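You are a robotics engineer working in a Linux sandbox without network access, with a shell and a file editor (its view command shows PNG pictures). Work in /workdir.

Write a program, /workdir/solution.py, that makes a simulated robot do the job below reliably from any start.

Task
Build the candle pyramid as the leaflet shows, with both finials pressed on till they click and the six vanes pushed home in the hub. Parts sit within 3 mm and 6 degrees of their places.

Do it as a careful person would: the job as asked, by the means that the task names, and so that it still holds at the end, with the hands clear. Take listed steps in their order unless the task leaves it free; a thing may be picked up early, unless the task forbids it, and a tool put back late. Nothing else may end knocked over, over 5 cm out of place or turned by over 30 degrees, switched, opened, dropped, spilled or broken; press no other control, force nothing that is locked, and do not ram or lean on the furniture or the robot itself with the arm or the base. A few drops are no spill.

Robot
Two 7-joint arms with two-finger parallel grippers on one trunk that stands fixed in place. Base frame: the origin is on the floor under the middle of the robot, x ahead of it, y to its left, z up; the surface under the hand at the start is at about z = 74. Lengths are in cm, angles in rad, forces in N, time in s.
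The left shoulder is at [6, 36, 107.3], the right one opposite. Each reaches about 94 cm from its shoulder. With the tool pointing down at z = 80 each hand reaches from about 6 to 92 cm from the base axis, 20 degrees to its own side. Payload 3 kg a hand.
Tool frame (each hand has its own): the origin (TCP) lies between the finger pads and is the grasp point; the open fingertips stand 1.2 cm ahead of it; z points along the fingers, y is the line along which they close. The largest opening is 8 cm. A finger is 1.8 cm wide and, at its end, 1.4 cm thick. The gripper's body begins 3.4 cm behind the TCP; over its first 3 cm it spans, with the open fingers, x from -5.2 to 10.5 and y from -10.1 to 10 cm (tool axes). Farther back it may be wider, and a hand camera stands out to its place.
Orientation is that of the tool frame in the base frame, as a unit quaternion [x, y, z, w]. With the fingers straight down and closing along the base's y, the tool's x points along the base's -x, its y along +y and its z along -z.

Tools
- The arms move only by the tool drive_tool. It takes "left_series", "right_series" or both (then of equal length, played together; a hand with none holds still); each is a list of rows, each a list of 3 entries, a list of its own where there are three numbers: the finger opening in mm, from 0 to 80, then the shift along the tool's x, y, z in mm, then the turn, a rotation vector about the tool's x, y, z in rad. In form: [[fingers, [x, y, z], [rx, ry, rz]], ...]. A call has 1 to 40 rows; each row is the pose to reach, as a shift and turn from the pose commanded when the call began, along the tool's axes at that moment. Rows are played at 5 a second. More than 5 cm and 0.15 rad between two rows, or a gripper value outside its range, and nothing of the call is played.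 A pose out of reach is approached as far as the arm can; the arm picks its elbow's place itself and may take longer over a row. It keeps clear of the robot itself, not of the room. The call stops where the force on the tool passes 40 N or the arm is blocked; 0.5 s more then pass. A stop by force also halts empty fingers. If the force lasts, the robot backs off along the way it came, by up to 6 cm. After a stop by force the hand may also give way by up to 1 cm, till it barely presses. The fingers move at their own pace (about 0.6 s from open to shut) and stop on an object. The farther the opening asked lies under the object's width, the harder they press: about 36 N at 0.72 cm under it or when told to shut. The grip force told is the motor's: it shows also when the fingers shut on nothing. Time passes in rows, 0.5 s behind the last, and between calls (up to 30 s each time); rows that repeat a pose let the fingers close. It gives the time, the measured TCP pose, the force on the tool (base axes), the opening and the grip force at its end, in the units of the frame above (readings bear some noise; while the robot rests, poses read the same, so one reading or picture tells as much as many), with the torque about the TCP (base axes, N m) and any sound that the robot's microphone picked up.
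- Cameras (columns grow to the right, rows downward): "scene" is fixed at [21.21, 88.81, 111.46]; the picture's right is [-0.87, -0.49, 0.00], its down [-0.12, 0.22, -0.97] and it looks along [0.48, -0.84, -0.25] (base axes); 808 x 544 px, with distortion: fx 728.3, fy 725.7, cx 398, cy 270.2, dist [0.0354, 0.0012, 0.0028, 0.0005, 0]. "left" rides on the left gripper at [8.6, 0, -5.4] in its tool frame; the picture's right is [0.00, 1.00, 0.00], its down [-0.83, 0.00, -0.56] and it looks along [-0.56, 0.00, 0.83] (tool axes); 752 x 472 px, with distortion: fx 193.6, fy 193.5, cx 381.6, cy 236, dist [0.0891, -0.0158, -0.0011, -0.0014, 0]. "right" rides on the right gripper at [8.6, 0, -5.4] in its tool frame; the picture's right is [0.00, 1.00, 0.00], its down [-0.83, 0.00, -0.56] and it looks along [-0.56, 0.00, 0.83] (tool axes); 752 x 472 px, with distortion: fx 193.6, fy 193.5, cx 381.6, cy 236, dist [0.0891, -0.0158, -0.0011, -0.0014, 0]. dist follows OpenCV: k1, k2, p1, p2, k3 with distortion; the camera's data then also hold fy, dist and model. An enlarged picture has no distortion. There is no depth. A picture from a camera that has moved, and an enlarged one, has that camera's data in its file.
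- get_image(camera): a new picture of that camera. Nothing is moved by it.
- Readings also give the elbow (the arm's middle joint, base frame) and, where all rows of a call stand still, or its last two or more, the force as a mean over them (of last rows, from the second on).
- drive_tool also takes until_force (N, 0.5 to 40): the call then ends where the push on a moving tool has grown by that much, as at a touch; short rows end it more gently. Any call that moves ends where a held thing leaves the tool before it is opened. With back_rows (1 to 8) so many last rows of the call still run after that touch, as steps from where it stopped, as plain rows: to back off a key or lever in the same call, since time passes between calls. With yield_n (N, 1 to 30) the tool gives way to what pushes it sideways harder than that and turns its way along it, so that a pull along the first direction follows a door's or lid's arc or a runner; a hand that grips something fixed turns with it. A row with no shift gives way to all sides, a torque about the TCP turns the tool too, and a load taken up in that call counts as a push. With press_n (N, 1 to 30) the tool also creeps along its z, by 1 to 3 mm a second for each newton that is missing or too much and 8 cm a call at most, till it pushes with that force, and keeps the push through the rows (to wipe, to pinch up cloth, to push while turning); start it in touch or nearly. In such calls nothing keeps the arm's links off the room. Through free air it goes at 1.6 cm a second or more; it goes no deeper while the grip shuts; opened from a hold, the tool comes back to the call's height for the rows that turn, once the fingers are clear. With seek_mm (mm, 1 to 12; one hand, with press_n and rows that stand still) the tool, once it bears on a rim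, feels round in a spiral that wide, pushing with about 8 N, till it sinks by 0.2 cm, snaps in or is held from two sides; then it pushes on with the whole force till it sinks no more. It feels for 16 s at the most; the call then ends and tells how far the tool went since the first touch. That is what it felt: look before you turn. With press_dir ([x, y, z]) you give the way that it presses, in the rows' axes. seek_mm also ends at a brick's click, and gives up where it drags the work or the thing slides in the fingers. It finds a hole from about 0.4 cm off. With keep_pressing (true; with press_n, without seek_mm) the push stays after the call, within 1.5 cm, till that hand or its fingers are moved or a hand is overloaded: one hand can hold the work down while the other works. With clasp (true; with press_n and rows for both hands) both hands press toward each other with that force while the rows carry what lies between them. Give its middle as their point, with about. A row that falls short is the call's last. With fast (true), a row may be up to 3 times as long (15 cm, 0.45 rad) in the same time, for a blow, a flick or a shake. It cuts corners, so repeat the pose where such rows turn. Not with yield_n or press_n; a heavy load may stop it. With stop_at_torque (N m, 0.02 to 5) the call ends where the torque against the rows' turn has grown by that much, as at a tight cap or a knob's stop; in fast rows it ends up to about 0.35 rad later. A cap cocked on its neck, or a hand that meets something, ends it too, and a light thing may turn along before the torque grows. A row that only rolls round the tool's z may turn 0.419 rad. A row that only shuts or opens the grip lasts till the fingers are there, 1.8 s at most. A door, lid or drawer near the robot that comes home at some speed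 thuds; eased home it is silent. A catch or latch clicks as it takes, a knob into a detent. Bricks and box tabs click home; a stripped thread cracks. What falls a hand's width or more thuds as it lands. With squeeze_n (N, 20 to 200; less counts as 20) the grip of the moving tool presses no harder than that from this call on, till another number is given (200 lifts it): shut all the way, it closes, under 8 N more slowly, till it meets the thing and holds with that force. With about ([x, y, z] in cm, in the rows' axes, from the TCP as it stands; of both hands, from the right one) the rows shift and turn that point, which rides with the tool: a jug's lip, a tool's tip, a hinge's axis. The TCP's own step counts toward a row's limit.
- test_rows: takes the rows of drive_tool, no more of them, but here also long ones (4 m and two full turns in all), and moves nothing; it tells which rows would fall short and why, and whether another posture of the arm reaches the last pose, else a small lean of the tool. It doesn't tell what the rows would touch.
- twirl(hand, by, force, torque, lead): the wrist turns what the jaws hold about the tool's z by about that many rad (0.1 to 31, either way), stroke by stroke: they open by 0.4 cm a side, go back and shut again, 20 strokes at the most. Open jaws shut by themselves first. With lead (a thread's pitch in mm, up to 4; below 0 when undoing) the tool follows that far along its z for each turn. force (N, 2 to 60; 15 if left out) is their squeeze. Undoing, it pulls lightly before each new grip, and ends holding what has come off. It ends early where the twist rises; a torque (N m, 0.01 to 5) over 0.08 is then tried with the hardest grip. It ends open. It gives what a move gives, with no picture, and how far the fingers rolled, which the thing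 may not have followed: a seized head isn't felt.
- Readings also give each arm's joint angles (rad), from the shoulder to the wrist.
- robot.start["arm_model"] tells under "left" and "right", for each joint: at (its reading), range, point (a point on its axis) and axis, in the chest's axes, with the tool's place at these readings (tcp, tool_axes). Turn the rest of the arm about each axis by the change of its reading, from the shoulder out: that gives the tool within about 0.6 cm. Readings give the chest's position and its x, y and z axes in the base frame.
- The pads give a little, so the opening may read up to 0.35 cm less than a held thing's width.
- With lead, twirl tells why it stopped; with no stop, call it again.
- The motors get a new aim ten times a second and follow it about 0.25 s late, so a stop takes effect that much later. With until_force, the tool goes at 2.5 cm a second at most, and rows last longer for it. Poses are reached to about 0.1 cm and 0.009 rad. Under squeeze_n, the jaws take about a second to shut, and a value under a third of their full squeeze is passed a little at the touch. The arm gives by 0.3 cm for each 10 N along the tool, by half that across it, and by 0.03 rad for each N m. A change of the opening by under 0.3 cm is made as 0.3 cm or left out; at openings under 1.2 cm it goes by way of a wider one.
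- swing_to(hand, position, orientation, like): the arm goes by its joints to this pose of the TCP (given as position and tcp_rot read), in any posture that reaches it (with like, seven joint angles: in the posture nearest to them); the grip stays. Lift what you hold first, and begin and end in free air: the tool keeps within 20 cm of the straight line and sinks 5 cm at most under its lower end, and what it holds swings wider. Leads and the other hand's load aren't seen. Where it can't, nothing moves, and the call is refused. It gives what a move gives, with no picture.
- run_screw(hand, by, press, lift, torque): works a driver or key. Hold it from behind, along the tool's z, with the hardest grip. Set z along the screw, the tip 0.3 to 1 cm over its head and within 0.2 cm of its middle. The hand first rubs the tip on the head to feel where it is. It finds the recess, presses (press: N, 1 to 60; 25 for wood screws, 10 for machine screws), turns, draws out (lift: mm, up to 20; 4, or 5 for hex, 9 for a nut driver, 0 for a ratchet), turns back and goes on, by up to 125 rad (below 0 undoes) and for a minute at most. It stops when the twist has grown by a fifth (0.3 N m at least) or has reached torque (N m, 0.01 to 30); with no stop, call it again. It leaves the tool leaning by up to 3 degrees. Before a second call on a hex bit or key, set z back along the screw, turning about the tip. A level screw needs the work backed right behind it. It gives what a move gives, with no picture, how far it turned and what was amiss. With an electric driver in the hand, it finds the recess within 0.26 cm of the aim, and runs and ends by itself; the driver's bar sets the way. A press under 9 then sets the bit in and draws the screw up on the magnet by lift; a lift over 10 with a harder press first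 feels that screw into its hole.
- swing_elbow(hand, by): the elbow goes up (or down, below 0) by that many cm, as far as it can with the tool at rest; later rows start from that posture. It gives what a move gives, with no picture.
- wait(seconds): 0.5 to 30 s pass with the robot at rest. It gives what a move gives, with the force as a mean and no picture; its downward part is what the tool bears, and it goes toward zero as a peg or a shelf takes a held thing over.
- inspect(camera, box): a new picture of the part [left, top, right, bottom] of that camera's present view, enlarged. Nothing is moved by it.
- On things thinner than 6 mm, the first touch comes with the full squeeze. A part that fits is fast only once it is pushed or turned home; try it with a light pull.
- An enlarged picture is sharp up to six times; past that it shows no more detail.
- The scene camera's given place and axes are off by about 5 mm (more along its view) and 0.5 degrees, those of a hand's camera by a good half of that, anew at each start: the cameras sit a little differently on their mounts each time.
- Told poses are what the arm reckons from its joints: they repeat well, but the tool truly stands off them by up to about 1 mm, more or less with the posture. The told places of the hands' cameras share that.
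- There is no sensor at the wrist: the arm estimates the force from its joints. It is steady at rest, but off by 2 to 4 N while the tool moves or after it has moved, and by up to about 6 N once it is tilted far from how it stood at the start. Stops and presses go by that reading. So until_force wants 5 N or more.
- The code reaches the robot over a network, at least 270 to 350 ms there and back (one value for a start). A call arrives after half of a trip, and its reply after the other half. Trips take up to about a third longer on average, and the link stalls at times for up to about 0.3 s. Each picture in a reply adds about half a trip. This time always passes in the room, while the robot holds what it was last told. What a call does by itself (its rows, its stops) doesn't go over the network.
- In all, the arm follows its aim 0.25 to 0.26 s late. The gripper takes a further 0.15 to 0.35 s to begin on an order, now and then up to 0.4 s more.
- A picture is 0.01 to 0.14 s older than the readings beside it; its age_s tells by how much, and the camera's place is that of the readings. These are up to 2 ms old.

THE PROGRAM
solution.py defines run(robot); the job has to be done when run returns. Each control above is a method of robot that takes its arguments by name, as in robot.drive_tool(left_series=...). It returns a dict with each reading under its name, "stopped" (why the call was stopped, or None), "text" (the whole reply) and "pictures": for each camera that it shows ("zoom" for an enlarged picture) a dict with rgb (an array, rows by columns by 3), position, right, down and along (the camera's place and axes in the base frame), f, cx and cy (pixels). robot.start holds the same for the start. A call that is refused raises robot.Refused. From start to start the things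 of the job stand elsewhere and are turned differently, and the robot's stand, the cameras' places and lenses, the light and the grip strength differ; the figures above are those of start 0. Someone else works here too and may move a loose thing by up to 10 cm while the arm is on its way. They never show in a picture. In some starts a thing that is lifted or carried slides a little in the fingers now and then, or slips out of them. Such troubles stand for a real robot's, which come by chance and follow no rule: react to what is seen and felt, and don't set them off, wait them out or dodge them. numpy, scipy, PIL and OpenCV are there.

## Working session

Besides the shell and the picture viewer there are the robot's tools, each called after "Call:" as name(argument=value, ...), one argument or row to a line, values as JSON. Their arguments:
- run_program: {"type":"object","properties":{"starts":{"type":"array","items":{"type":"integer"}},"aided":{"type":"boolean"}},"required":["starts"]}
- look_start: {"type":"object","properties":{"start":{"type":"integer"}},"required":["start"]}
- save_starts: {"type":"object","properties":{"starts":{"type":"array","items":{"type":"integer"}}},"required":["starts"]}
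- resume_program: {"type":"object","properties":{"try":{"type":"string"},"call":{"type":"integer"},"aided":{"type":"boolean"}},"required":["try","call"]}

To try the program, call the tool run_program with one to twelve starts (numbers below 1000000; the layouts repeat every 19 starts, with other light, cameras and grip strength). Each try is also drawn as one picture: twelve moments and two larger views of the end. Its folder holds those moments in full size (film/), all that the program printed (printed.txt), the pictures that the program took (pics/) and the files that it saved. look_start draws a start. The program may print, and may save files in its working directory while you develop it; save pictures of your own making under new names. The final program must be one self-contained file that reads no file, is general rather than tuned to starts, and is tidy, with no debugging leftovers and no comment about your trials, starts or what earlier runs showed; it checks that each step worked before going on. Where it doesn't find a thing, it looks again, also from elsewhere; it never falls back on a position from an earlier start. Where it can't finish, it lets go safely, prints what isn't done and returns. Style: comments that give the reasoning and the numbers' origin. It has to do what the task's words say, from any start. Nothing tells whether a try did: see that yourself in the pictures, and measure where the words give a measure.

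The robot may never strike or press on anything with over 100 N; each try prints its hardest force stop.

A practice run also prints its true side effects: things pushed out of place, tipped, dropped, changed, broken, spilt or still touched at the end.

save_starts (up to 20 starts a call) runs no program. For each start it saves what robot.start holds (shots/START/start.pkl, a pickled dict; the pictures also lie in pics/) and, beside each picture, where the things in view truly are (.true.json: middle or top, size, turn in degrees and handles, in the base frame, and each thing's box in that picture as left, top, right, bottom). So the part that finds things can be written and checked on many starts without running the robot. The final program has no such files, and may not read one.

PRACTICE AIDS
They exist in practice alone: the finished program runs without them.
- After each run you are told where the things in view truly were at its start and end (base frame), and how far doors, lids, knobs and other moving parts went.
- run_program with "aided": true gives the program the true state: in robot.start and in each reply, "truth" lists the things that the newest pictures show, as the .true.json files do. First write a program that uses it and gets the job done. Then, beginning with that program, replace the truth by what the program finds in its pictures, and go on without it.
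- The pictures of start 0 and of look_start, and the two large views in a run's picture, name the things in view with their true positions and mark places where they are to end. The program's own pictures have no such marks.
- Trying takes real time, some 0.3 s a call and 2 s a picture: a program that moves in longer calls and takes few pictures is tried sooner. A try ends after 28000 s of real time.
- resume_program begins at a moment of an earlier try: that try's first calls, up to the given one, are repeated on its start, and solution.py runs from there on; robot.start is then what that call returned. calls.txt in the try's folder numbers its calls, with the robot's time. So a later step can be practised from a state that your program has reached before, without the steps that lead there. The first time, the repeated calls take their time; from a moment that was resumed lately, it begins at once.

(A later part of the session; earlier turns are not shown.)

```bash
cd /workdir; cat src/j_job.py | head -420
```

```text
# ---------------------------------------------------------------- the job

GIVE = 0.03  # cm that the arm gives for each newton along the tool, and half that across it
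TOUCH, FIRM = 8, 28  # pushes: the least that is felt for sure, and more than any push fit takes
SLACKS = (0, 0.2, 0.45)  # room that is given up, step by step, where nothing else will do


class Builder(Watcher):
    """Takes the parts one by one, and checks each step by sight and touch."""

    def __init__(self, robot):
        super().__init__(robot)
        self.errand = None  # the place that the part in the fingers is on its way to
        self.sited = False  # whether the base stands where there is room to build

    # ---- taking

    def approach(self, hand, tool, opening, posture):
        """Goes to where a grasp begins; the fingers open wider only once they are there."""
        self.park(OTHER[hand])
        if opening < self.opening[hand]:
            self.fingers(hand, opening)
        ready = tool @ shift(z=-APPROACH)
        self.travel(hand, ready, nearest(hand, ready, posture))
        if abs(opening - self.opening[hand]) > 0.01:
            self.fingers(hand, opening)

    def close_on(self, hand, tool, width, squeeze=35):
        try:
            self.move(hand, tool @ shift(z=-2))
            self.move(hand, tool, 0.7, until_force=10)
            self.fingers(hand, 0, squeeze_n=squeeze)
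            note("gap", self.gap(hand), width, self.readings[hand + "_finger_force"])
            if not max(width - 0.6, 0.2) < self.gap(hand) < width + 0.3:  # the pads give by up to 0.35
                raise Trouble(f"the fingers shut to {self.gap(hand):.2f} cm instead of {width:.2f}")
        except Trouble:
            self.balks.append(tool)
            self.let_go(hand)
            raise

    def take(self, plan):
        """Takes a part and lifts it; False if it turns out to lie so that another plan is needed."""
        part, hand = plan.part, plan.hand
        width, grip = span(part.model, plan.grip), plan.grip @ shift(y=plan.offside)
        spare = 1.2 if creeping(part) else SPARE + abs(plan.offside)
        for _ in range(4):  # the hand follows a part that creeps
            planned = part.pose @ grip
            self.approach(hand, planned, width + 2 * spare, plan.posture)
            off = remoteness(planned, part.pose @ grip) if self.sight(hand, part) else np.inf
            if off < 1.3:
                break
            if off > 6 or not creeping(part):
                return False
        else:
            return False
        if part.model is VANE and abs(part.pose[2, 3] - resting(VANE, 0, 1.2)[2, 3]) < 0.3:
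            self.vacated.append(part.pose)
        self.close_on(hand, part.pose @ grip, width, 200 if part.model in (BASE, FINIAL) else 35)
        self.load[hand] = part, shift(y=plan.offside) @ inverse(self.tool(hand)) @ part.pose
        self.errand = plan.place
        self.lift(hand)
        views = [self.close_view(hand, surroundings(part, 0.5))]
        if part.model in (TURNTABLE, HUB):
            spin(part, views)
            self.load[hand] = part, inverse(self.tool(hand)) @ part.pose
        self.measure_load(hand, views)
        return True

    def lift(self, hand):
        part = self.load[hand][0]
        self.move(hand, frame(2.5 * way_out(part.model, part.pose)) @ self.tool(hand), 1)

    def let_go(self, hand):
        self.load.pop(hand, None)
        self.fingers(hand, self.gap(hand) + 2 * SPARE + 0.1)
        self.move(hand, self.tool(hand) @ shift(z=-4), 1.5)

    # ---- fitting

    def holding(self, hand, pose):
        """The tool's pose that gives the part in its fingers this pose."""
        return pose @ inverse(self.load[hand][1])

    def view_of_joint(self, hand, part, place):
        """A picture of a part and what it goes into, in which the latter has been measured."""
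        seat = place.seat
        near = seat.skin[norm(seat.skin - place.pose[:3, 3]) < (20 if seat.model is BASE else 9)]
        views = [self.close_view(hand, np.vstack([part.skin[norm(part.model.skin[:, :2]) < 8.5], near]))]
        self.measure_seat(seat, views, part.model is TREE)
        return views

    def measure_joint(self, hand, place):
        """Both halves are measured in the same picture, so the camera's own error drops out."""
        part = self.check_load(hand)
        if not self.measure_load(hand, self.view_of_joint(hand, part, place)):
            raise Trouble(f"the {part.model.name} is not as it was in the fingers")
        return part

    def aim(self, hand, place, turned):
        """Brings the part to just before its hole."""
        for _ in range(7):
            part = self.measure_joint(hand, place)
            goal = place.above(place.depth + 0.35, turned)
            miss = difference(part.pose, goal)
            note("miss", miss)
            aside = miss[:3] - (miss[:3] @ place.out) * place.out
            if norm(aside) < 0.065 and norm(miss[:3]) < 0.3 and norm(miss[3:]) < 0.03:
                break
            self.move(hand, self.holding(hand, goal), 1.5)

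    def press(self, hand, direction, force, **options):
        """Presses along a direction, and lets the arm spring back."""
        tool = self.tool(hand)
        reply = self.drive(hand, [tool] * (12 if force > TOUCH else 7), press_n=force,
                           press_dir=(direction @ tool[:3, :3]).tolist(), **options)
        note("press", force, options, reply)
        for _ in range(3):
            left = -self.force(hand) @ direction
            if left > 6:
                self.drive(hand, [frame(-left * GIVE * direction) @ self.tool(hand)] * 2)

    def push_in(self, hand, place, turned):
        """Lowers a part into its hole, feeling for that if need be; gives whether it went in."""
        part, down, clicks = self.load[hand][0], -place.pose[:3, 2], self.clicks
        goal = self.holding(hand, place.above(0, turned))
        reply = self.drive(hand, straight(self.tool(hand), goal, 0.25), until_force=TOUCH)
        note("down", place.shortfall(part), reply)
        self.check_load(hand)
        self.press(hand, down, TOUCH, **({"seek_mm": 3} if place.shortfall(part) > 0.6 else {}))
        note("short", place.shortfall(part))
        left = place.shortfall(part)
        if left < min(place.depth - 0.3, 1) and (left > 0.3 or part.model is FINIAL):
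            self.press(hand, down, FIRM)
            note("short", place.shortfall(part))
        part.clicked = self.clicks > clicks
        return place.shortfall(part) < 0.5 or part.model is FINIAL and (part.clicked or place.holds(part))

    def slide_in(self, hand, place, turned):
        """Slides a vane home by sight, as the pyramid yields to 4 N, which the arm cannot feel.

        It goes a little beyond home: the hub has that much play, and then the tang is at the end.
        """
        for height in (place.depth - 0.6, -0.25):
            self.move(hand, self.holding(hand, place.above(height, turned)), 0.2)
            part = self.measure_joint(hand, place)
            note("short", place.shortfall(part), difference(place.pose, part.pose))
            if place.shortfall(part) > max(height, 0) + 0.4:
                return False
        return True

    def bring(self, hand, place):
        """Takes the part in the fingers to a place and leaves it there."""
        part, grasp = self.load[hand]
        for slack in SLACKS:
            _, turned, posture = Planner(self, part, place, slack).best_turn(hand, inverse(grasp))
            if turned is not None:
                break
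        else:
            raise NoWay(f"the {part.model.name} cannot be placed as it is held")
        self.park(OTHER[hand])
        hover = self.holding(hand, place.above(place.depth + 2, turned))
        self.travel(hand, hover, nearest(hand, hover, posture))
        if place.seat:
            self.insert(hand, place, turned)
            del self.load[hand]
            part.seat, part.pose = place.seat, frame(place.pose[:3, 3], part.pose[:3, :3])
            self.let_go(hand)
            self.confirm(part, place, self.view_of_joint(hand, part, place))
        else:
            self.measure_load(hand, [self.close_view(hand, surroundings(part, 0.5))])
            goal = self.holding(hand, place.above(-0.05, turned))
            self.drive(hand, straight(self.tool(hand), goal, 0.25), until_force=TOUCH)
            note("lay", self.readings)
            self.let_go(hand)
            self.put(part, place.above(0, turned))
            if not self.measure(part, [self.close_view(hand, surroundings(part, 1.2))]):
                self.forget(part)
                raise Trouble(f"the {part.model.name} has not stayed where it was put")

    def insert(self, hand, place, turned):
        for _ in range(3):
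            self.aim(hand, place, turned)
            if (self.slide_in if place.model is VANE else self.push_in)(hand, place, turned):
                return
            self.check_load(hand)
            self.move(hand, self.holding(hand, place.above(place.depth + 1, turned)), 1)
        raise Trouble(f"the {place.model.name} does not go in")

    def set_down(self, hand):
        """Puts the part in the fingers on a free spot: at rest if it can, or else as it is held."""
        part = self.load[hand][0]
        poses = [pose for group in waiting_poses(self, part) for pose in group[::3]]
        lowered = shift(*-part.middle[:2], TABLE - part.skin[:, 2].min()) @ part.pose
        poses += [shift(*pose[:2, 3], height) @ lowered for height in (0, 1.5) for pose in poses[::4]]
        for pose in self.vacated * (part.model is VANE) + poses:
            try:
                return self.bring(hand, Place(part.model, None, pose, turns=range(0, 360, 60 if pose[2, 2] > 0.999 and part.model.round else 360)))
            except NoWay:
                if hand not in self.load:
                    raise
        raise Trouble(f"there is no spot to put the {part.model.name} down")

    def click_home(self, finial):
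        """Presses on a finial's tip with the end of a shut finger, which cannot slip as a grip does."""
        fingertip, obstacles, clicks = shift(0, -0.6, -1.2), self.obstacles([finial]), self.clicks
        grips = [shift(z=2.02) @ turn(Z, spun) @ DOWN @ fingertip for spun in range(0, 360, 30)]
        (_, posture), hand, grip = min(
            ((obstacles.posture(hand, finial.pose @ grip), hand, grip) for hand in HANDS for grip in grips),
            key=lambda way: way[0][0])
        if posture is None:
            raise NoWay("no hand reaches the finial")
        self.approach(hand, finial.pose @ grip, 0, posture)
        self.measure(finial, [self.close_view(hand, surroundings(finial, 1.2))])
        ready = self.tool(hand)
        self.move(hand, finial.pose @ grip @ shift(z=-0.8))
        self.drive(hand, straight(self.tool(hand), finial.pose @ grip, 0.25), until_force=TOUCH)
        for _ in range(3):
            if self.clicks == clicks:
                self.press(hand, -Z, 30)
        self.move(hand, ready)
        if self.clicks == clicks:
            print("A finial was pressed with 30 N, but no click was heard.")
        finial.clicked = True

    # ---- turning

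    def turn_round(self, thing, degrees):
        hand, grip, posture = turning_grip(self, thing, degrees)
        width, whole = span(thing.model, grip), united(thing, self.turning_with(thing))
        self.approach(hand, thing.pose @ grip, width + 2 * SPARE, posture)
        self.measure_seat(thing, [self.close_view(hand, whole.skin)], True)
        self.close_on(hand, thing.pose @ grip, width)
        start = self.tool(hand)
        steps = np.linspace(0, degrees, int(abs(degrees) / 4) + 2)[1:]
        self.drive(hand, [start @ turn(Z, -a) for a in steps])
        self.put(thing, self.tool(hand) @ inverse(start) @ thing.pose)
        self.let_go(hand)
        views = [self.close_view(hand, whole.skin)]
        self.find_turn(thing, views)
        self.measure_seat(thing, views, True)

    def align(self, thing):
        """Turns the turntable or the fan as the leaflet shows it from above, if it has strayed."""
        for _ in range(2):
            shown = bearing(self.loose(BASE)[0].pose[:3, 0]) + (90 if thing.model is TURNTABLE else 0)
            error = (shown - bearing(thing.pose[:3, 0]) + 30) % 60 - 30
            note("align", thing.model.name, error)
            if abs(error) < 4:
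                break
            self.turn_round(thing, error)

    # ---- deciding

    def first_plan(self, parts, places, slack):
        plans = (Planner(self, part, place, slack).plan() for part in parts for place in places)
        return next(filter(None, plans), None)

    def helpful_turn(self, vanes, places, slack):
        """By how much to turn the fan, for a start, to bring an empty slot within reach."""
        hub, before = places[0].seat, places[0].seat.pose
        for degrees in (60, -60, 120, -120, 180):
            self.put(hub, before @ turn(Z, degrees))
            plan = self.first_plan(vanes, places, slack)
            self.put(hub, before)
            if plan:
                return 60 * np.sign(degrees)
        return 0

    def fill(self, places):
        """Brings a part to one of these places, or a step nearer to that."""
        model = places[0].model
        parts = sorted(self.loose(model), key=lambda part: norm(part.middle - places[0].seat.middle))
        if not parts:
            raise Trouble(f"no {model.name} is to be seen")
        for part in parts:
            part.pose = levelled(model, part.pose)
        # Parts that lie go first: they take a leaning hand, which needs the most room.
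        for slack, lying in itertools.product(SLACKS, (True, False)):
            group = [part for part in parts if (part.pose[2, 2] < 0.9) == lying]
            plan = self.first_plan(group, places, slack)
            degrees = self.helpful_turn(group, places, slack) if model is VANE and not plan else 0
            if degrees:
                return self.turn_round(places[0].seat, degrees)
            plan = plan or next(filter(None, (detour(self, part, places[0], slack) for part in group)), None)
            if plan:
                return self.carry(plan)
        raise NoWay(f"no hand can bring a {model.name} to its place")

    def carry(self, plan):
        note("plan", plan)
        if self.take(plan):
            self.bring(plan.hand, plan.place)

    def site(self, base):
        """Moves the base, while it is bare, to where there is room to build."""
        place = building_site(self, base)
        plan = place and next(filter(None, (self.first_plan([base], [place], slack) for slack in SLACKS)), None)
        if plan:
            self.carry(plan)
        self.sited = not plan or norm(base.pose[:2, 3] - place.pose[:2, 3]) < 2

    def step(self):
        """Does the next thing that is to be done; gives whether the pyramid is finished and sound."""
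        places, errand, self.errand = self.next_places(), self.errand, None
        silent = [thing for thing in self.things if thing.model is FINIAL and thing.seat and not thing.clicked]
        if self.load:  # after a setback the part gets one more try as it is held
            (hand,) = self.load
            if errand and (not errand.seat or errand.seat in self.things and not self.occupant(errand)):
                self.bring(hand, errand)
            else:
                self.set_down(hand)
        elif not self.loose(BASE) or self.surveys < len(CHANGES) and any(lacking(self.things, m) for m in KIT):
            raise Trouble("not all the parts have been found")
        elif not self.sited:
            self.site(self.loose(BASE)[0])
        elif silent:
            self.click_home(silent[0])
        elif not places:
            self.align(next(thing for thing in self.things if thing.model is HUB))
            return self.inspect()
        elif places[0].model is not HUB or self.inspect():  # under the fan nothing can be put right
            if places[0].model is CANDLE and len(places) == len(CUPS):
                self.align(next(thing for thing in self.things if thing.model is TURNTABLE))
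            self.fill(places)
        return False

    def recover(self):
        """Draws a part that is still held out of where it may be, and takes a new look at everything."""
        for hand, (part, _) in list(self.load.items()):
            if self.gap(hand) < 0.2:
                self.forget(self.load.pop(hand)[0])
            elif self.errand:
                self.lift(hand)
        self.survey()

    def build(self):
        """Works till the pyramid stands, or till so many setbacks say that it will not."""
        for hand in HANDS:
            for _, spun in zip(range(3), (0, 60, -60)):  # another background may show the fingers better
                if self.reach(hand, parking(hand) @ turn(Z, spun)) and self.calibrate(hand):
                    break
        upset, setbacks = True, 0
        for _ in range(80):  # some 25 steps do it when all goes well
            try:
                if upset:
                    self.recover()
                upset = False
                if self.step():
                    return True
            except (Trouble, self.robot.Refused) as trouble:
                print("Setback:", trouble)
                note("SETBACK", trouble)
                # A new look seldom opens a way where there was none, so that counts threefold.
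                upset, setbacks = True, setbacks + (3 if isinstance(trouble, NoWay) else 1)
                if setbacks > 14:
                    break
        return False

    def withdraw(self):
        for hand in HANDS:
            try:
                if hand in self.load:
                    self.set_down(hand)
                self.park(hand)
            except (Trouble, self.robot.Refused) as trouble:
                print(f"The {hand} hand could not withdraw:", trouble)


def run(robot):
    builder = Builder(robot)
    done = builder.build()
    builder.withdraw()
    fitted = [thing.model for thing in builder.things if thing.seat]
    left = [f"{KIT[model] - fitted.count(model)} x {model.name}" for model, *_ in STEPS
            if fitted.count(model) < KIT[model]]
    print("The pyramid is built." if done else "Not done: " + (", ".join(left) or "the last check"))
```

```bash
cd /workdir; cat src/i_watch.py src/g_robot.py | head -620 | cut -c1-200 | head -c 29900
```

```text
# ---------------------------------------------------------------- keeping track of the parts

# Poses (x, y, height over the table, turn) from which one hand sees its half of the table, and how
# they are changed from one look to the next, so that nothing stays hidden in the same way.
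OUTLOOKS = np.array([(40, 28, 31, 0), (55, 10, 31, 55), (68, 28, 30, 0), (60, 32, 31, -70),
                     (58, 18, 31, -175)])
CHANGES = [(0, 0, 0, 0), (-5, -11, 1, 25), (6, 7, -2, 40)]

# The leaflet's steps: a part, what it is fitted to and where on that, how far up (a vane: out) its
# origin then sits, and how deep it slides in.
STEPS = [
    (TURNTABLE, BASE, [turn(Z, 90)], 1.3, 1.6),
    (TREE, TURNTABLE, [frame(hole) for hole in TREE_HOLES], 2.03, 0.9),
    (CANDLE, BASE, [frame(cup) for cup in CUPS], 2.4, 1.4),
    (POST, BASE, [frame(hole) for hole in POST_HOLES], 1.1, 1.3),
    (CROSSBAR, BASE, [np.eye(4)], 12.9, 5.1),
    (FINIAL, POST, [np.eye(4)], 13.1, 1.0),
    (HUB, TURNTABLE, [turn(Z, 30)], 15.25, 1.45),
    (VANE, HUB, SLOTS, -1.44, 1.44),
]
GRASP_TIME = 4.5  # seconds from the last picture till the fingers meet a part


def creeping(part):
    """A turntable that leans on its rim rocks, and may so travel by a few mm each second."""
    return part.model is TURNTABLE and 0.8 < part.pose[2, 2] < 0.99


def surroundings(thing, margin):
    return (thing.skin[::7, None] + margin * np.vstack([np.eye(3), -np.eye(3)])).reshape(-1, 3)


class Watcher(Arms):
    """Finds the parts and measures them: on the table, in the fingers and in the pyramid."""

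    def __init__(self, robot):
        super().__init__(robot)
        self.surveys = 0
        self.tint = {}  # the table's colour in each hand's camera

    # ---- what is known

    def loose(self, model):
        held = [thing for thing, _ in self.load.values()]
        return [thing for thing in self.things if thing.model is model and not thing.seat and thing not in held]

    def riders(self, seat):
        return [thing for thing in self.things if thing.seat is seat]

    def turning_with(self, thing):
        """The trees of the turntable or the vanes of the hub; they show how it is turned."""
        return [rider for rider in self.riders(thing) if rider.model in (TREE, VANE)]

    def forget(self, thing):
        for rider in self.riders(thing):
            self.forget(rider)
        self.things = [other for other in self.things if other is not thing]

    def screens(self, *seen):
        """All that may stand in front of these things in a picture."""
        return [thing for thing in self.things if thing not in seen]

    def places(self):
        """All the places on what has been built, in the leaflet's order."""
        built = [thing for thing in self.things if thing.seat] + self.loose(BASE)
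        return [Place(model, seat, spot @ frame(level * (X if model is VANE else Z)), depth)
                for model, kind, spots, level, depth in STEPS
                for seat in built if seat.model is kind for spot in spots]

    def occupant(self, place):
        for thing in self.riders(place.seat):
            if thing.model is place.model and norm(thing.pose[:3, 3] - place.pose[:3, 3]) < 0.7:
                return thing
        return None

    def next_places(self):
        """The empty places of the first step that is not finished."""
        empty = [place for place in self.places() if not self.occupant(place)]
        return [place for place in empty if place.model is empty[0].model]

    # ---- the whole table

    def wide_views(self, hand):
        self.park(OTHER[hand])
        views = []
        for x, y, height, yaw in OUTLOOKS + CHANGES[self.surveys % len(CHANGES)]:
            if self.reach(hand, shift(x, y * SIDE[hand], TABLE + height) @ turn(Z, yaw * SIDE[hand]) @ DOWN):
                views.append(self.wide_view(hand))
        if len(views) < 3:
            raise Trouble(f"the {hand} hand cannot look over the table")
        self.tint[hand] = table_chroma(views)
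        for view in views:
            view.colours = classify(view, self.tint[hand])
        return views

    def survey(self):
        """Looks over the table, forgets loose parts that have gone, and finds those that lack."""
        try:
            votes = Votes([view for hand in HANDS if hand not in self.load for view in self.wide_views(hand)])
        finally:
            self.surveys += 1
        if not self.things:
            self.table = votes.table
        for part in [part for model in KIT for part in self.loose(model)]:
            seen = Thing(part.model, part.pose)
            if self.riders(part):
                self.track(part, votes.showing(part))
            elif len(votes.showing(part)) > 2 and (
                    merit(seen, votes, self.things, part) < 0.42 or norm(seen.middle - part.middle) > 1):
                self.forget(part)
        if any(self.riders(base) for base in self.loose(BASE)) or lacking(self.things, TURNTABLE) and self.loose(BASE):
            self.inspect()
        for _ in range(4):  # what a closer look rules out keeps its pixels, so it is not found again
            find_all(votes, self.things)
            if all([self.examine(thing) for thing in self.things if not thing.sure]):
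                break
        note("survey", [(m.name, lacking(self.things, m)) for m in list(KIT) + list(FIXTURES) if lacking(self.things, m)])

    def track(self, base, views):
        """Follows a base that has been pushed or moved, with all that stands on it."""
        seen = Thing(BASE, base.pose)
        if fit(seen, views, looseness(base), 0.6, self.screens(base)) < 0.6:
            slide(seen, views, (12, 12, 0), 0.6)
            spin(seen, views)
            self.put(base, squared(seen))
            fit(seen, views, looseness(base), 0.6, self.screens(base))
        self.put(base, squared(seen))

    # ---- single parts

    def examine(self, part):
        """Takes a closer look at a part that the wide pictures left in doubt."""
        views = self.look_round(surroundings(part, 1.5), 2, 60, 14 + 2 * part.model.radius)
        part.sure = True
        if views and not self.measure(part, views):
            self.forget(part)
        return part in self.things

    def seek(self, hand, part):
        """Looks at once for a part that has left its spot, as it may still be on the move.

        One picture has to do, since two would not agree about a moving thing; it is given the
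        three votes that a cell needs. Someone may have taken the part 10 cm, and it may have tipped.
        """
        self.forget(part)
        area = (part.middle[:2] + [[-20], [20]]).clip(*self.table)
        for rise, spun in ((0, 0), (6, 35), (3, -70)):
            if rise and not self.reach(hand, shift(z=rise) @ self.tool(hand) @ turn(Z, spun)):
                break
            view, known = self.wide_view(hand), list(self.things)
            view.colours = classify(view, self.tint[hand])
            votes = Votes([view] * 3, area)
            for thing in known:
                votes.claim(thing)
            find(votes, part.model, 1, known)
            note("seek", part.model.name, part.middle, known[-1].model is part.model and known[-1].middle)
            if known[-1] not in self.things:
                self.things.append(part)
                return self.put(part, known[-1].pose)
        raise Trouble(f"the {part.model.name} is not where it was")

    def sight(self, hand, part):
        """Measures a part that is about to be taken, and gives it the pose that it will have by then."""
        track = []
        for _ in range(2):
            if creeping(part):
                self.call("wait", seconds=0.5)  # for the time, which a picture does not tell
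            if not self.measure(part, [self.close_view(hand, surroundings(part, 1.2 + 2 * creeping(part)))]):
                self.seek(hand, part)
                return False
            if not creeping(part):
                return True
            track.append(np.r_[apply(part.pose, 2.4 * Z)[:2], self.readings["time"]])  # of the disc
        *way, lapse = track[1] - track[0]
        note("creep", np.array(way), lapse)
        self.put(part, shift(*np.multiply(way, GRASP_TIME / max(lapse, 1.5))) @ part.pose)
        return True

    def measure(self, part, views):
        """Measures a loose part in close pictures; False if they do not show it."""
        model, screens = part.model, self.screens(part)
        floor = max(part.skin[:, 2].min() - TABLE, 0)
        lying = [turn(Z, yaw) @ resting(model, tilt, floor) for tilt in tilts(model) if model in (FINIAL, TREE, CANDLE)
                 for yaw in range(0, 360, 20 if tilt else 360)]
        # Close pictures tell little of depth, so height and tilt are let go only if that fits
        # better. A small part may also lie in quite another way than it was taken to.
        trials = [(part.pose, (0.5, 0.5, 0.06, 0.7, 0.7, 5)), (part.pose, (0.5, 0.5, 0.4, 6, 6, 5))]
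        trials += [(shift(*(part.middle - apply(pose, model.middle))[:2]) @ pose, (0.5, 0.5, 0.1, 3, 3, 12))
                   for pose in lying]
        best, pose = 0.0, None
        for number, (start, spread) in enumerate(trials):
            if best > 0.87 or number == 2 and best > 0.65:
                break
            seen = Thing(model, start)
            if creeping(part):
                slide(seen, views, (4, 4, 0), 0.3, screens)
            slide(seen, views, (0.9, 0.9, 0), 0.15, screens)
            share = fit(seen, views, spread, 0.35, screens, frame(seen.middle)) - 0.12 * (number > 1)
            if share > best + (0.08 if number == 1 else 0):
                best, pose = share, seen.pose
        note("look", part, views, Thing(model, part.pose if pose is None else pose), best)
        if best > 0.52:
            self.put(part, pose)
        return best > 0.52

    def check_load(self, hand):
        part = self.load[hand][0]
        if self.gap(hand) < 0.2:  # the thinnest hold, the spindle, is 0.6 wide
            self.forget(self.load.pop(hand)[0])
            raise Trouble(f"the {part.model.name} has slipped out of the fingers")
        return part

    def measure_load(self, hand, views):
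        """Measures how a part sits in the fingers; False if the pictures do not show it there."""
        part, tool = self.check_load(hand), self.tool(hand)
        screens, pads = self.screens(part), tool @ shift(z=PAD)
        seen = Thing(part.model, part.pose)
        sag = 5 if part.model is BASE else 1  # only the base is heavy enough to pry the pads apart
        share = fit(seen, views, (0.15, 0.03, 0.15, sag, 4, 1), 0.2 * sag, screens, pads)
        if share < 0.75:  # it may have slid or swivelled between the pads
            rival, steps = Thing(part.model, part.pose), np.arange(-1.2, 1.21, 0.2)
            changes = [shift(x, 0, z) @ turn(Y, a) for x in steps for z in steps for a in range(-30, 31, 3)]
            if part.model is BASE:
                changes = [shift(z=z) @ turn(X, a) @ turn(Y, b)
                           for z in (0, 0.3, 0.6) for a in range(-12, 13) for b in range(-20, 21, 2)]
            scan(rival, views, [pads @ change @ inverse(pads) @ part.pose for change in changes], 0.2, screens)
            rival_share = fit(rival, views, (0.3, 0.03, 0.3, sag, 6, 2), 0.3, screens, pads)
            if rival_share > share + 0.08:
                seen, share = rival, rival_share
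        note("load", part, views, seen, share, pads)
        if share > 0.45:
            self.load[hand] = part, inverse(tool) @ seen.pose
            self.follow()
        return share > 0.45

    # ---- the pyramid

    def find_turn(self, thing, views):
        """The turntable and the hub turn at a touch; this finds how they stand by what is on them."""
        riders = self.turning_with(thing)
        if riders:
            seen = united(thing, riders)
            turns = [thing.pose @ turn(Z, a) for a in np.arange(-58, 58, 1.5)]
            scan(seen, views, sorted(turns, key=lambda pose: angle(pose[:3, 0], thing.pose[:3, 0])), 0.2,
                 self.screens(thing, *riders))
            if angle(seen.pose[:3, 0], thing.pose[:3, 0]) > 4:
                self.put(thing, seen.pose)

    def measure_seat(self, seat, views, with_riders=False):
        """Measures a piece of the pyramid; the base can slide, and the others lean or turn."""
        spread = {BASE: (0.3, 0.3, 0.08, 0.2, 0.2, 2), TURNTABLE: (0.08, 0.08, 0.06, 1, 1, 10),
                  HUB: (0.2, 0.2, 0.1, 1, 1, 5)}.get(seat.model, (0.08, 0.08, 0.06, 0.7, 0.7, 0.1))
        riders = self.turning_with(seat) if with_riders else []
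        seen, screens = united(seat, riders), self.screens(seat, *riders)
        if sum(len(view.lines(seen, screens)) for view in views) < 40:
            return  # too little of it shows to tell anything
        share = fit(seen, views, spread, 0.35, screens)
        if share < 0.7:  # it may be farther off than a fit reaches
            rival = Thing(seen.model, seat.pose)
            slide(rival, views, (1.5, 1.5, 0), 0.15, screens)
            if seat.model in (TURNTABLE, HUB) and not riders:
                spin(rival, views)
            rival_share = fit(rival, views, spread, 0.35, screens)
            if rival_share > share + 0.1:
                seen, share = rival, rival_share
        note("seat", seat, views, seen, share)
        if share < 0.5:
            raise Trouble(f"the {seat.model.name} is not where it was")
        self.put(seat, seen.pose)

    def gauge(self, part, place, views):
        """(share of edges that fit, pose) of a part that is in its place but may stand out of it."""
        yaw = 0 if part.model is VANE else bearing((inverse(place.pose) @ part.pose)[:3, 0])
        screens = self.screens(part, *self.turning_with(part))
        seen = Thing(part.model, place.above(0, turn(Z, yaw)))
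        if sum(len(view.lines(seen, screens)) for view in views) < 40:
            return np.nan, seen.pose  # too little of it shows to tell anything
        spread, best = np.r_[0.1 + 0.3 * place.out, 3, 3, 3], (-1, None)
        for height in np.arange(0, place.depth, 0.45):
            seen.pose = place.above(height, turn(Z, yaw))
            share = fit(seen, views, spread, 0.45 if part.model is VANE else 0.3, screens, seen.pose)
            if share > best[0] + 0.1:
                best = share, seen.pose
            if best[0] > 0.75:
                break
        note("gauge", Thing(part.model, place.above(0, turn(Z, yaw))), views, Thing(part.model, best[1]), best[0])
        return best

    def confirm(self, part, place, views):
        """Takes a look from all sides, unless these pictures show a part home that was just fitted."""
        share, pose = self.gauge(part, place, views)
        if share > 0.55 and place.holds(Thing(part.model, pose)):
            self.put(part, pose)
        else:
            self.inspect(part)

    def inspect(self, suspect=None):
        """Checks the pyramid from three sides; gives whether all that was fitted is still home.

        A part that has gone is forgotten, and one that stands out counts as loose again if it can
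        be taken out by itself. A part that slipped from the fingers may have fallen into its place.
        """
        (base,), sound = self.loose(BASE), True
        fitted = [(self.occupant(place), place) for place in self.places() if self.occupant(place)]
        ghosts = [(Thing(place.model, place.pose), place) for place in self.next_places()
                  if lacking(self.things, place.model)]
        views = self.look_round(np.vstack([base.skin] + [part.skin for part, _ in fitted + ghosts]), 3, 45, 32)
        if not views:
            raise Trouble("no hand can look at the pyramid")
        self.measure_seat(base, views[:1])
        for view in views[1:]:  # each pose of the arm errs in its own way, which the base reveals
            seen = Thing(BASE, base.pose)
            fit(seen, [view], (0.2, 0.2, 0.1, 0.15, 0.15, 0.4), 0.35, self.screens(base))
            view.pose = base.pose @ inverse(seen.pose) @ view.pose
        for part, place in fitted:
            if part not in self.things:
                continue
            self.find_turn(part, views)
            share, pose = self.gauge(part, place, views)
            if share < 0.3:
                self.forget(part)
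            elif share > 0.45:
                self.put(part, pose)
                if not place.holds(part) and (part is suspect or part.model in (TREE, CANDLE, VANE)):
                    part.seat = None
            sound &= part in self.things and part.seat is not None
        for part, place in ghosts:
            share, part.pose = self.gauge(part, place, views)
            if share > 0.65 and lacking(self.things, part.model):
                part.seat = place.seat if place.holds(part) else None
                self.things.append(part)
        return sound


# ---------------------------------------------------------------- moving and looking

# A hand's camera in the tool frame, as the task gives it.
MOUNT = frame((8.6, 0, -5.4), np.c_[Y, unit((-0.8275, 0, -0.5615)), unit((-0.5615, 0, 0.8275))])
PICTURE = np.array([752, 472])

# Edges of a finger that its camera sees well (y from the pad's face), measured in enlarged pictures.
FINGER_LINES = np.array([
    (0.835, 0.947, 0.89, 0.835, 0.947, -0.36), (0.835, 1.442, 0.84, 0.835, 1.442, -0.31),
    (0.835, 0.15, 1.05, 0.835, 1.1, 1.05), (0.7, 0.803, -0.51, -0.75, 0.803, -0.51),
    (-0.835, 0.1, -0.51, -0.835, 0.6, -0.51), (0.94, 1.578, -0.66, 0.94, 2.444, -1.96),
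    (0.94, 2.555, -2.26, 0.94, 2.555, -2.96), (-0.99, 0.884, -0.61, -0.99, 1.436, -1.66)]).reshape(-1, 2, 3)
OPEN_FINGERS = Model("fingers", "white", [], [
    (line, unit((1, 0, -0.6))) for line in
    [*(FINGER_LINES + 3.995 * Y), *(FINGER_LINES + 3.995 * Y) * (1, -1, 1),
     np.array([(1.35, -5, -3.345), (1.35, 5, -3.345)])]], spacing=0.04, period=360)


def straight(start, end, step):
    """Poses along a straight way, at most step (cm) and 0.13 rad apart, without the first."""
    six = difference(start, end)
    count = int(max(norm(six[:3]) / step, norm(six[3:]) / 0.13)) + 1
    return [start @ motion(six * (i + 1) / count) for i in range(count)]


def parking(hand):
    """High up in front of the shoulder: out of the other arm's way, and clear of the wall."""
    return shift(36, 34 * SIDE[hand], TABLE + 34) @ DOWN


class Arms:
    """The robot, what it holds, and the things that it knows of."""

    def __init__(self, robot):
        self.robot, self.readings = robot, dict(robot.start)
        self.lens = robot.start["pictures"]
        self.opening = {hand: 8.0 for hand in HANDS}
        self.mount = {hand: MOUNT for hand in HANDS}
        self.reckoned = {hand: self.told(hand) for hand in HANDS}
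        self.load = {}  # hand: (thing, its pose in the tool frame)
        self.things = []
        self.vacated = []  # poses on the rails that vanes have been taken from
        self.balks = []  # tool poses at which a grasp ran into something unknown
        self.clicks = 0
        self.table = np.array([(20, -57), (94, 57)], float)  # a cautious guess, till it is seen

    # ---- readings

    def call(self, name, **arguments):
        reply = getattr(self.robot, name)(**arguments)
        self.readings.update(reply)
        self.clicks += any(word in str(reply.get("heard")) for word in ("snap", "click"))
        for hand in HANDS:
            # A reading scatters by 0.05 cm and 0.2 degrees, more than a short move errs by. So the
            # pose is reckoned from the last picture and the moves since, unless the reading says no.
            if norm(difference(self.reckoned[hand], self.told(hand)) * (1, 1, 1, 15, 15, 15)) > 0.24:
                self.reckoned[hand] = self.told(hand)
        self.follow()
        return reply

    def follow(self):
        for hand, (thing, grasp) in self.load.items():
            self.put(thing, self.tool(hand) @ grasp)

    def put(self, thing, pose):
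        """Gives a thing a new pose; what is fitted to it goes along."""
        change = pose @ inverse(thing.pose)
        thing.pose = pose
        for other in self.things:
            if other.seat is thing and other.model is HUB:  # it does not turn with the spindle
                self.put(other, frame(apply(change, other.pose[:3, 3]), other.pose[:3, :3]))
            elif other.seat is thing:
                self.put(other, change @ other.pose)

    def told(self, hand):
        axes = Rotation.from_quat(self.readings[hand + "_tcp_rot"]).as_matrix()
        return frame(self.readings[hand + "_position"], axes)

    def tool(self, hand):
        return self.reckoned[hand]

    def force(self, hand):
        return np.array(self.readings[hand + "_ft_force"])

    def joints(self, hand):
        return np.array(self.readings[hand + "_joint angles"])

    def gap(self, hand):
        return self.readings[hand + "_finger_gap"]

    def gripper(self, hand):
        return Gripper(self.tool(hand), self.gap(hand))

    def bulk(self, hand):
        return [self.gripper(hand).skin, arm_skin(hand, self.joints(hand))]

    def obstacles(self, without=(), more=()):
        return Obstacles([thing.skin for thing in self.things if thing not in without] + list(more), self.table)

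    # ---- short moves

    def drive(self, hand, poses, **options):
        """Plays poses as rows; gives the reply of the last call."""
        for first in range(0, len(poses), 40):
            steps = [difference(self.tool(hand), pose) for pose in poses[first:first + 40]]
            rows = [[10 * self.opening[hand], (10 * s[:3]).tolist(), s[3:].tolist()] for s in steps]
            self.reckoned[hand] = poses[first:first + 40][-1]
            reply = self.call("drive_tool", **{hand + "_series": rows}, **options)
            if reply["stopped"] or "press_n" in options:
                self.reckoned[hand] = self.told(hand)
                self.follow()
                break
        return reply

    def move(self, hand, pose, step=3.0, **options):
        """A straight move through free air; it takes a second go if the arm began under load."""
        for _ in range(2):
            stopped = self.drive(hand, straight(self.tool(hand), pose, step), **options)["stopped"]
            if norm(difference(self.tool(hand), pose)[:3]) < 0.5:
                return
            if stopped:
                break
        raise Trouble(f"the {hand} hand fell short: {stopped or 'out of reach'}")

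    def fingers(self, hand, opening, **options):
        self.opening[hand] = float(np.clip(opening, 0, 8))
        self.drive(hand, [self.tool(hand)] * 3, **options)

    # ---- long moves

    def travel(self, hand, goal, posture=None):
        """Takes the tool to a pose: up as far as needed, across by the joints, and down."""
        thing, grasp = self.load.get(hand, (None, None))
        obstacles = self.obstacles([thing], self.bulk(OTHER[hand]))
        start, joints, gap = self.tool(hand), self.joints(hand), self.gap(hand)
        posture = obstacles.posture(hand, goal)[1] if posture is None else posture
        if posture is None:
            raise NoWay(f"the {hand} hand has no posture for {goal[:3, 3].round()}")

        def room(tool):
            load = obstacles.load_room(apply(tool @ grasp, thing.model.skin)) if thing else np.inf
            return min(obstacles.hand_room(tool, gap), load - 0.15)

        def ladder(pose, at):
            """Ever higher poses over one, drawn in a little toward the shoulder, with their postures."""
            inward, least, rungs = unit((SHOULDER[hand] - pose[:3, 3]) * (1, 1, 0)), min(room(pose), 0), []
            for slope in (0, 0.4, 1):
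                q = at
                for height in range(0, 27, 2):
                    tool = frame(height * (Z + slope * inward)) @ pose
                    q = nearest(hand, tool, q, 0.6) if height else q
                    if q is None or room(tool) < least - 0.05:
                        break
                    if height % 4 == 0 and (height or not slope) and room(tool) > 1.5:
                        rungs.append((height * (1 + slope), tool, q))
            return rungs

        line = straight(start, goal, 1)
        if len(line) < 9 and nearest(hand, goal, joints, 0.6) is not None and norm(posture - joints) < 0.9 \
                and min(map(room, line)) > min(room(start), room(goal), 0.3) - 0.05:
            return self.move(hand, goal)
        ways = sorted(itertools.product(ladder(start, joints), ladder(goal, posture)),
                      key=lambda way: way[0][0] + way[1][0])
        homely = obstacles.posture(hand, parking(hand) @ shift(x=-6))[1]
        for between in [[]] + [[homely]] * (homely is not None):
            for (up, first, q1), (down, _, q2) in ways:
                stops = [q1] + between + [q2]
                path = np.vstack([np.linspace(a, b, int(abs(a - b).max() / 0.07) + 2)
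                                  for a, b in zip(stops, stops[1:])])
                if all(room(frame(*chain(hand, q)[2:])) > 1.4 and obstacles.arm_room(hand, q) > 0
                       for q in path[np.argsort(np.arange(len(path)) % 5, kind="stable")]):
                    if up:
                        self.move(hand, first)
                    for stop in stops[1:]:
                        self.sweep(hand, stop)
                    return self.move(hand, goal) if down else None
        raise NoWay(f"the {hand} arm has no free way to {goal[:3, 3].round()}")

    def reach(self, hand, goal):
        """Travels to a pose that could be done without; False if there is no way."""
        try:
            self.travel(hand, goal)
        except NoWay:
            return False
        return True

    def sweep(self, hand, joints, halvings=2):
        """Goes straight by the joints, in pieces that keep within what swing_to allows."""
        path = np.linspace(self.joints(hand), joints, 21)
        places, axes = chain(hand, path)[2:]
        sag = places[[0, -1], 2].min() - places[:, 2].min()
        if not halvings or sag < 4 and segment_distance(places, places[0], places[-1]).max() < 17:
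            try:
                reply = self.call("swing_to", hand=hand, position=places[-1].tolist(), like=joints.tolist(),
                                  orientation=Rotation.from_matrix(axes[-1]).as_quat().tolist())
            except self.robot.Refused:
                if not halvings:
                    return self.drive(hand, [frame(*pose) for pose in zip(places, axes)])
            else:
                if norm(self.tool(hand)[:3, 3] - places[-1]) > 1:
                    raise Trouble(f"the {hand} arm was stopped on its way ({reply['stopped']})")
                return None
        self.sweep(hand, path[10], halvings - 1)
        return self.sweep(hand, joints, halvings - 1)

    def park(self, hand):
        if norm(difference(self.tool(hand), parking(hand))) > 1:
            self.travel(hand, parking(hand))

    # ---- pictures

    def picture(self, hand, box):
        picture = self.call("inspect", camera=hand, box=[int(edge) for edge in box])["pictures"]["zoom"]
        left, _, right = np.linalg.svd(np.c_[picture["right"], picture["down"], picture["along"]])
        tool = frame(picture["position"], left @ right) @ inverse(MOUNT)
        note("drift", difference(self.reckoned[hand], tool))
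        self.reckoned[hand] = tool
        self.follow()
        return View(picture, tool @ self.mount[hand])

    def close_view(self, hand, points):
        """An enlarged picture that just takes in these points."""
        lens = self.lens[hand]
        local = apply(inverse(self.tool(hand) @ self.mount[hand]), points)
        rays = local[:, :2] / local[:, 2:].clip(1)
        rays *= 1 + 0.07 * norm(rays)[:, None].clip(0, 1.3) ** 2  # the lens's distortion, roughly
        pixels = (lens["f"] * rays + (lens["cx"], lens["cy"])).clip(0, PICTURE)
        size = PICTURE * np.clip(((np.ptp(pixels, axis=0) + 16) / PICTURE).max(), 1 / 6, 1)
        corner = ((pixels.min(0) + pixels.max(0) - size) / 2).clip(0, PICTURE - size)
        view = self.picture(hand, np.r_[corner, corner + size])
        view.hands = [self.gripper(either) for either in HANDS]
        return view

    def look_round(self, points, count, elevation, distance):
        """Enlarged pictures of these points from several sides, by the nearer hand that is free."""
        target, views = (points.min(0) + points.max(0)) / 2, []
        hand = min(HANDS, key=lambda hand: norm(target - SHOULDER[hand]) + 100 * (hand in self.load))
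        self.park(OTHER[hand])
        obstacles = self.obstacles()
        for aside in (-50, 50, 0, 110, -110, 180):
            for farther, steeper in itertools.product((1, 1.3, 1.7), (0, -15, 20)):
                # With the fingers straight down, the camera looks down at 56 degrees.
                tool = (frame(target) @ turn(Z, bearing(target - SHOULDER[hand]) + aside)
                        @ turn(Y, elevation + steeper - 56) @ DOWN @ frame(-apply(MOUNT, farther * distance * Z)))
                if len(views) < count and obstacles.hand_room(tool, 8) > 2 and self.reach(hand, tool):
                    views.append(self.close_view(hand, points))
                    break
        return views

    def wide_view(self, hand):
        view = self.picture(hand, np.r_[0, 0, PICTURE])
        mask, gripper = np.zeros(view.blind.shape, np.uint8), self.gripper(hand)
        for centre, half in zip(gripper.centres[:7], gripper.halves[:7] + 0.1):
            corners = apply(gripper.pose, centre + half * np.array(list(itertools.product((1, -1), repeat=3))))
            cv2.fillConvexPoly(mask, cv2.convexHull(view.project(corners)[0].clip(-2e4, 2e4).astype(np.int32)), 1)
        held = [thing.skin for thing, _ in self.load.values()]
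      
```

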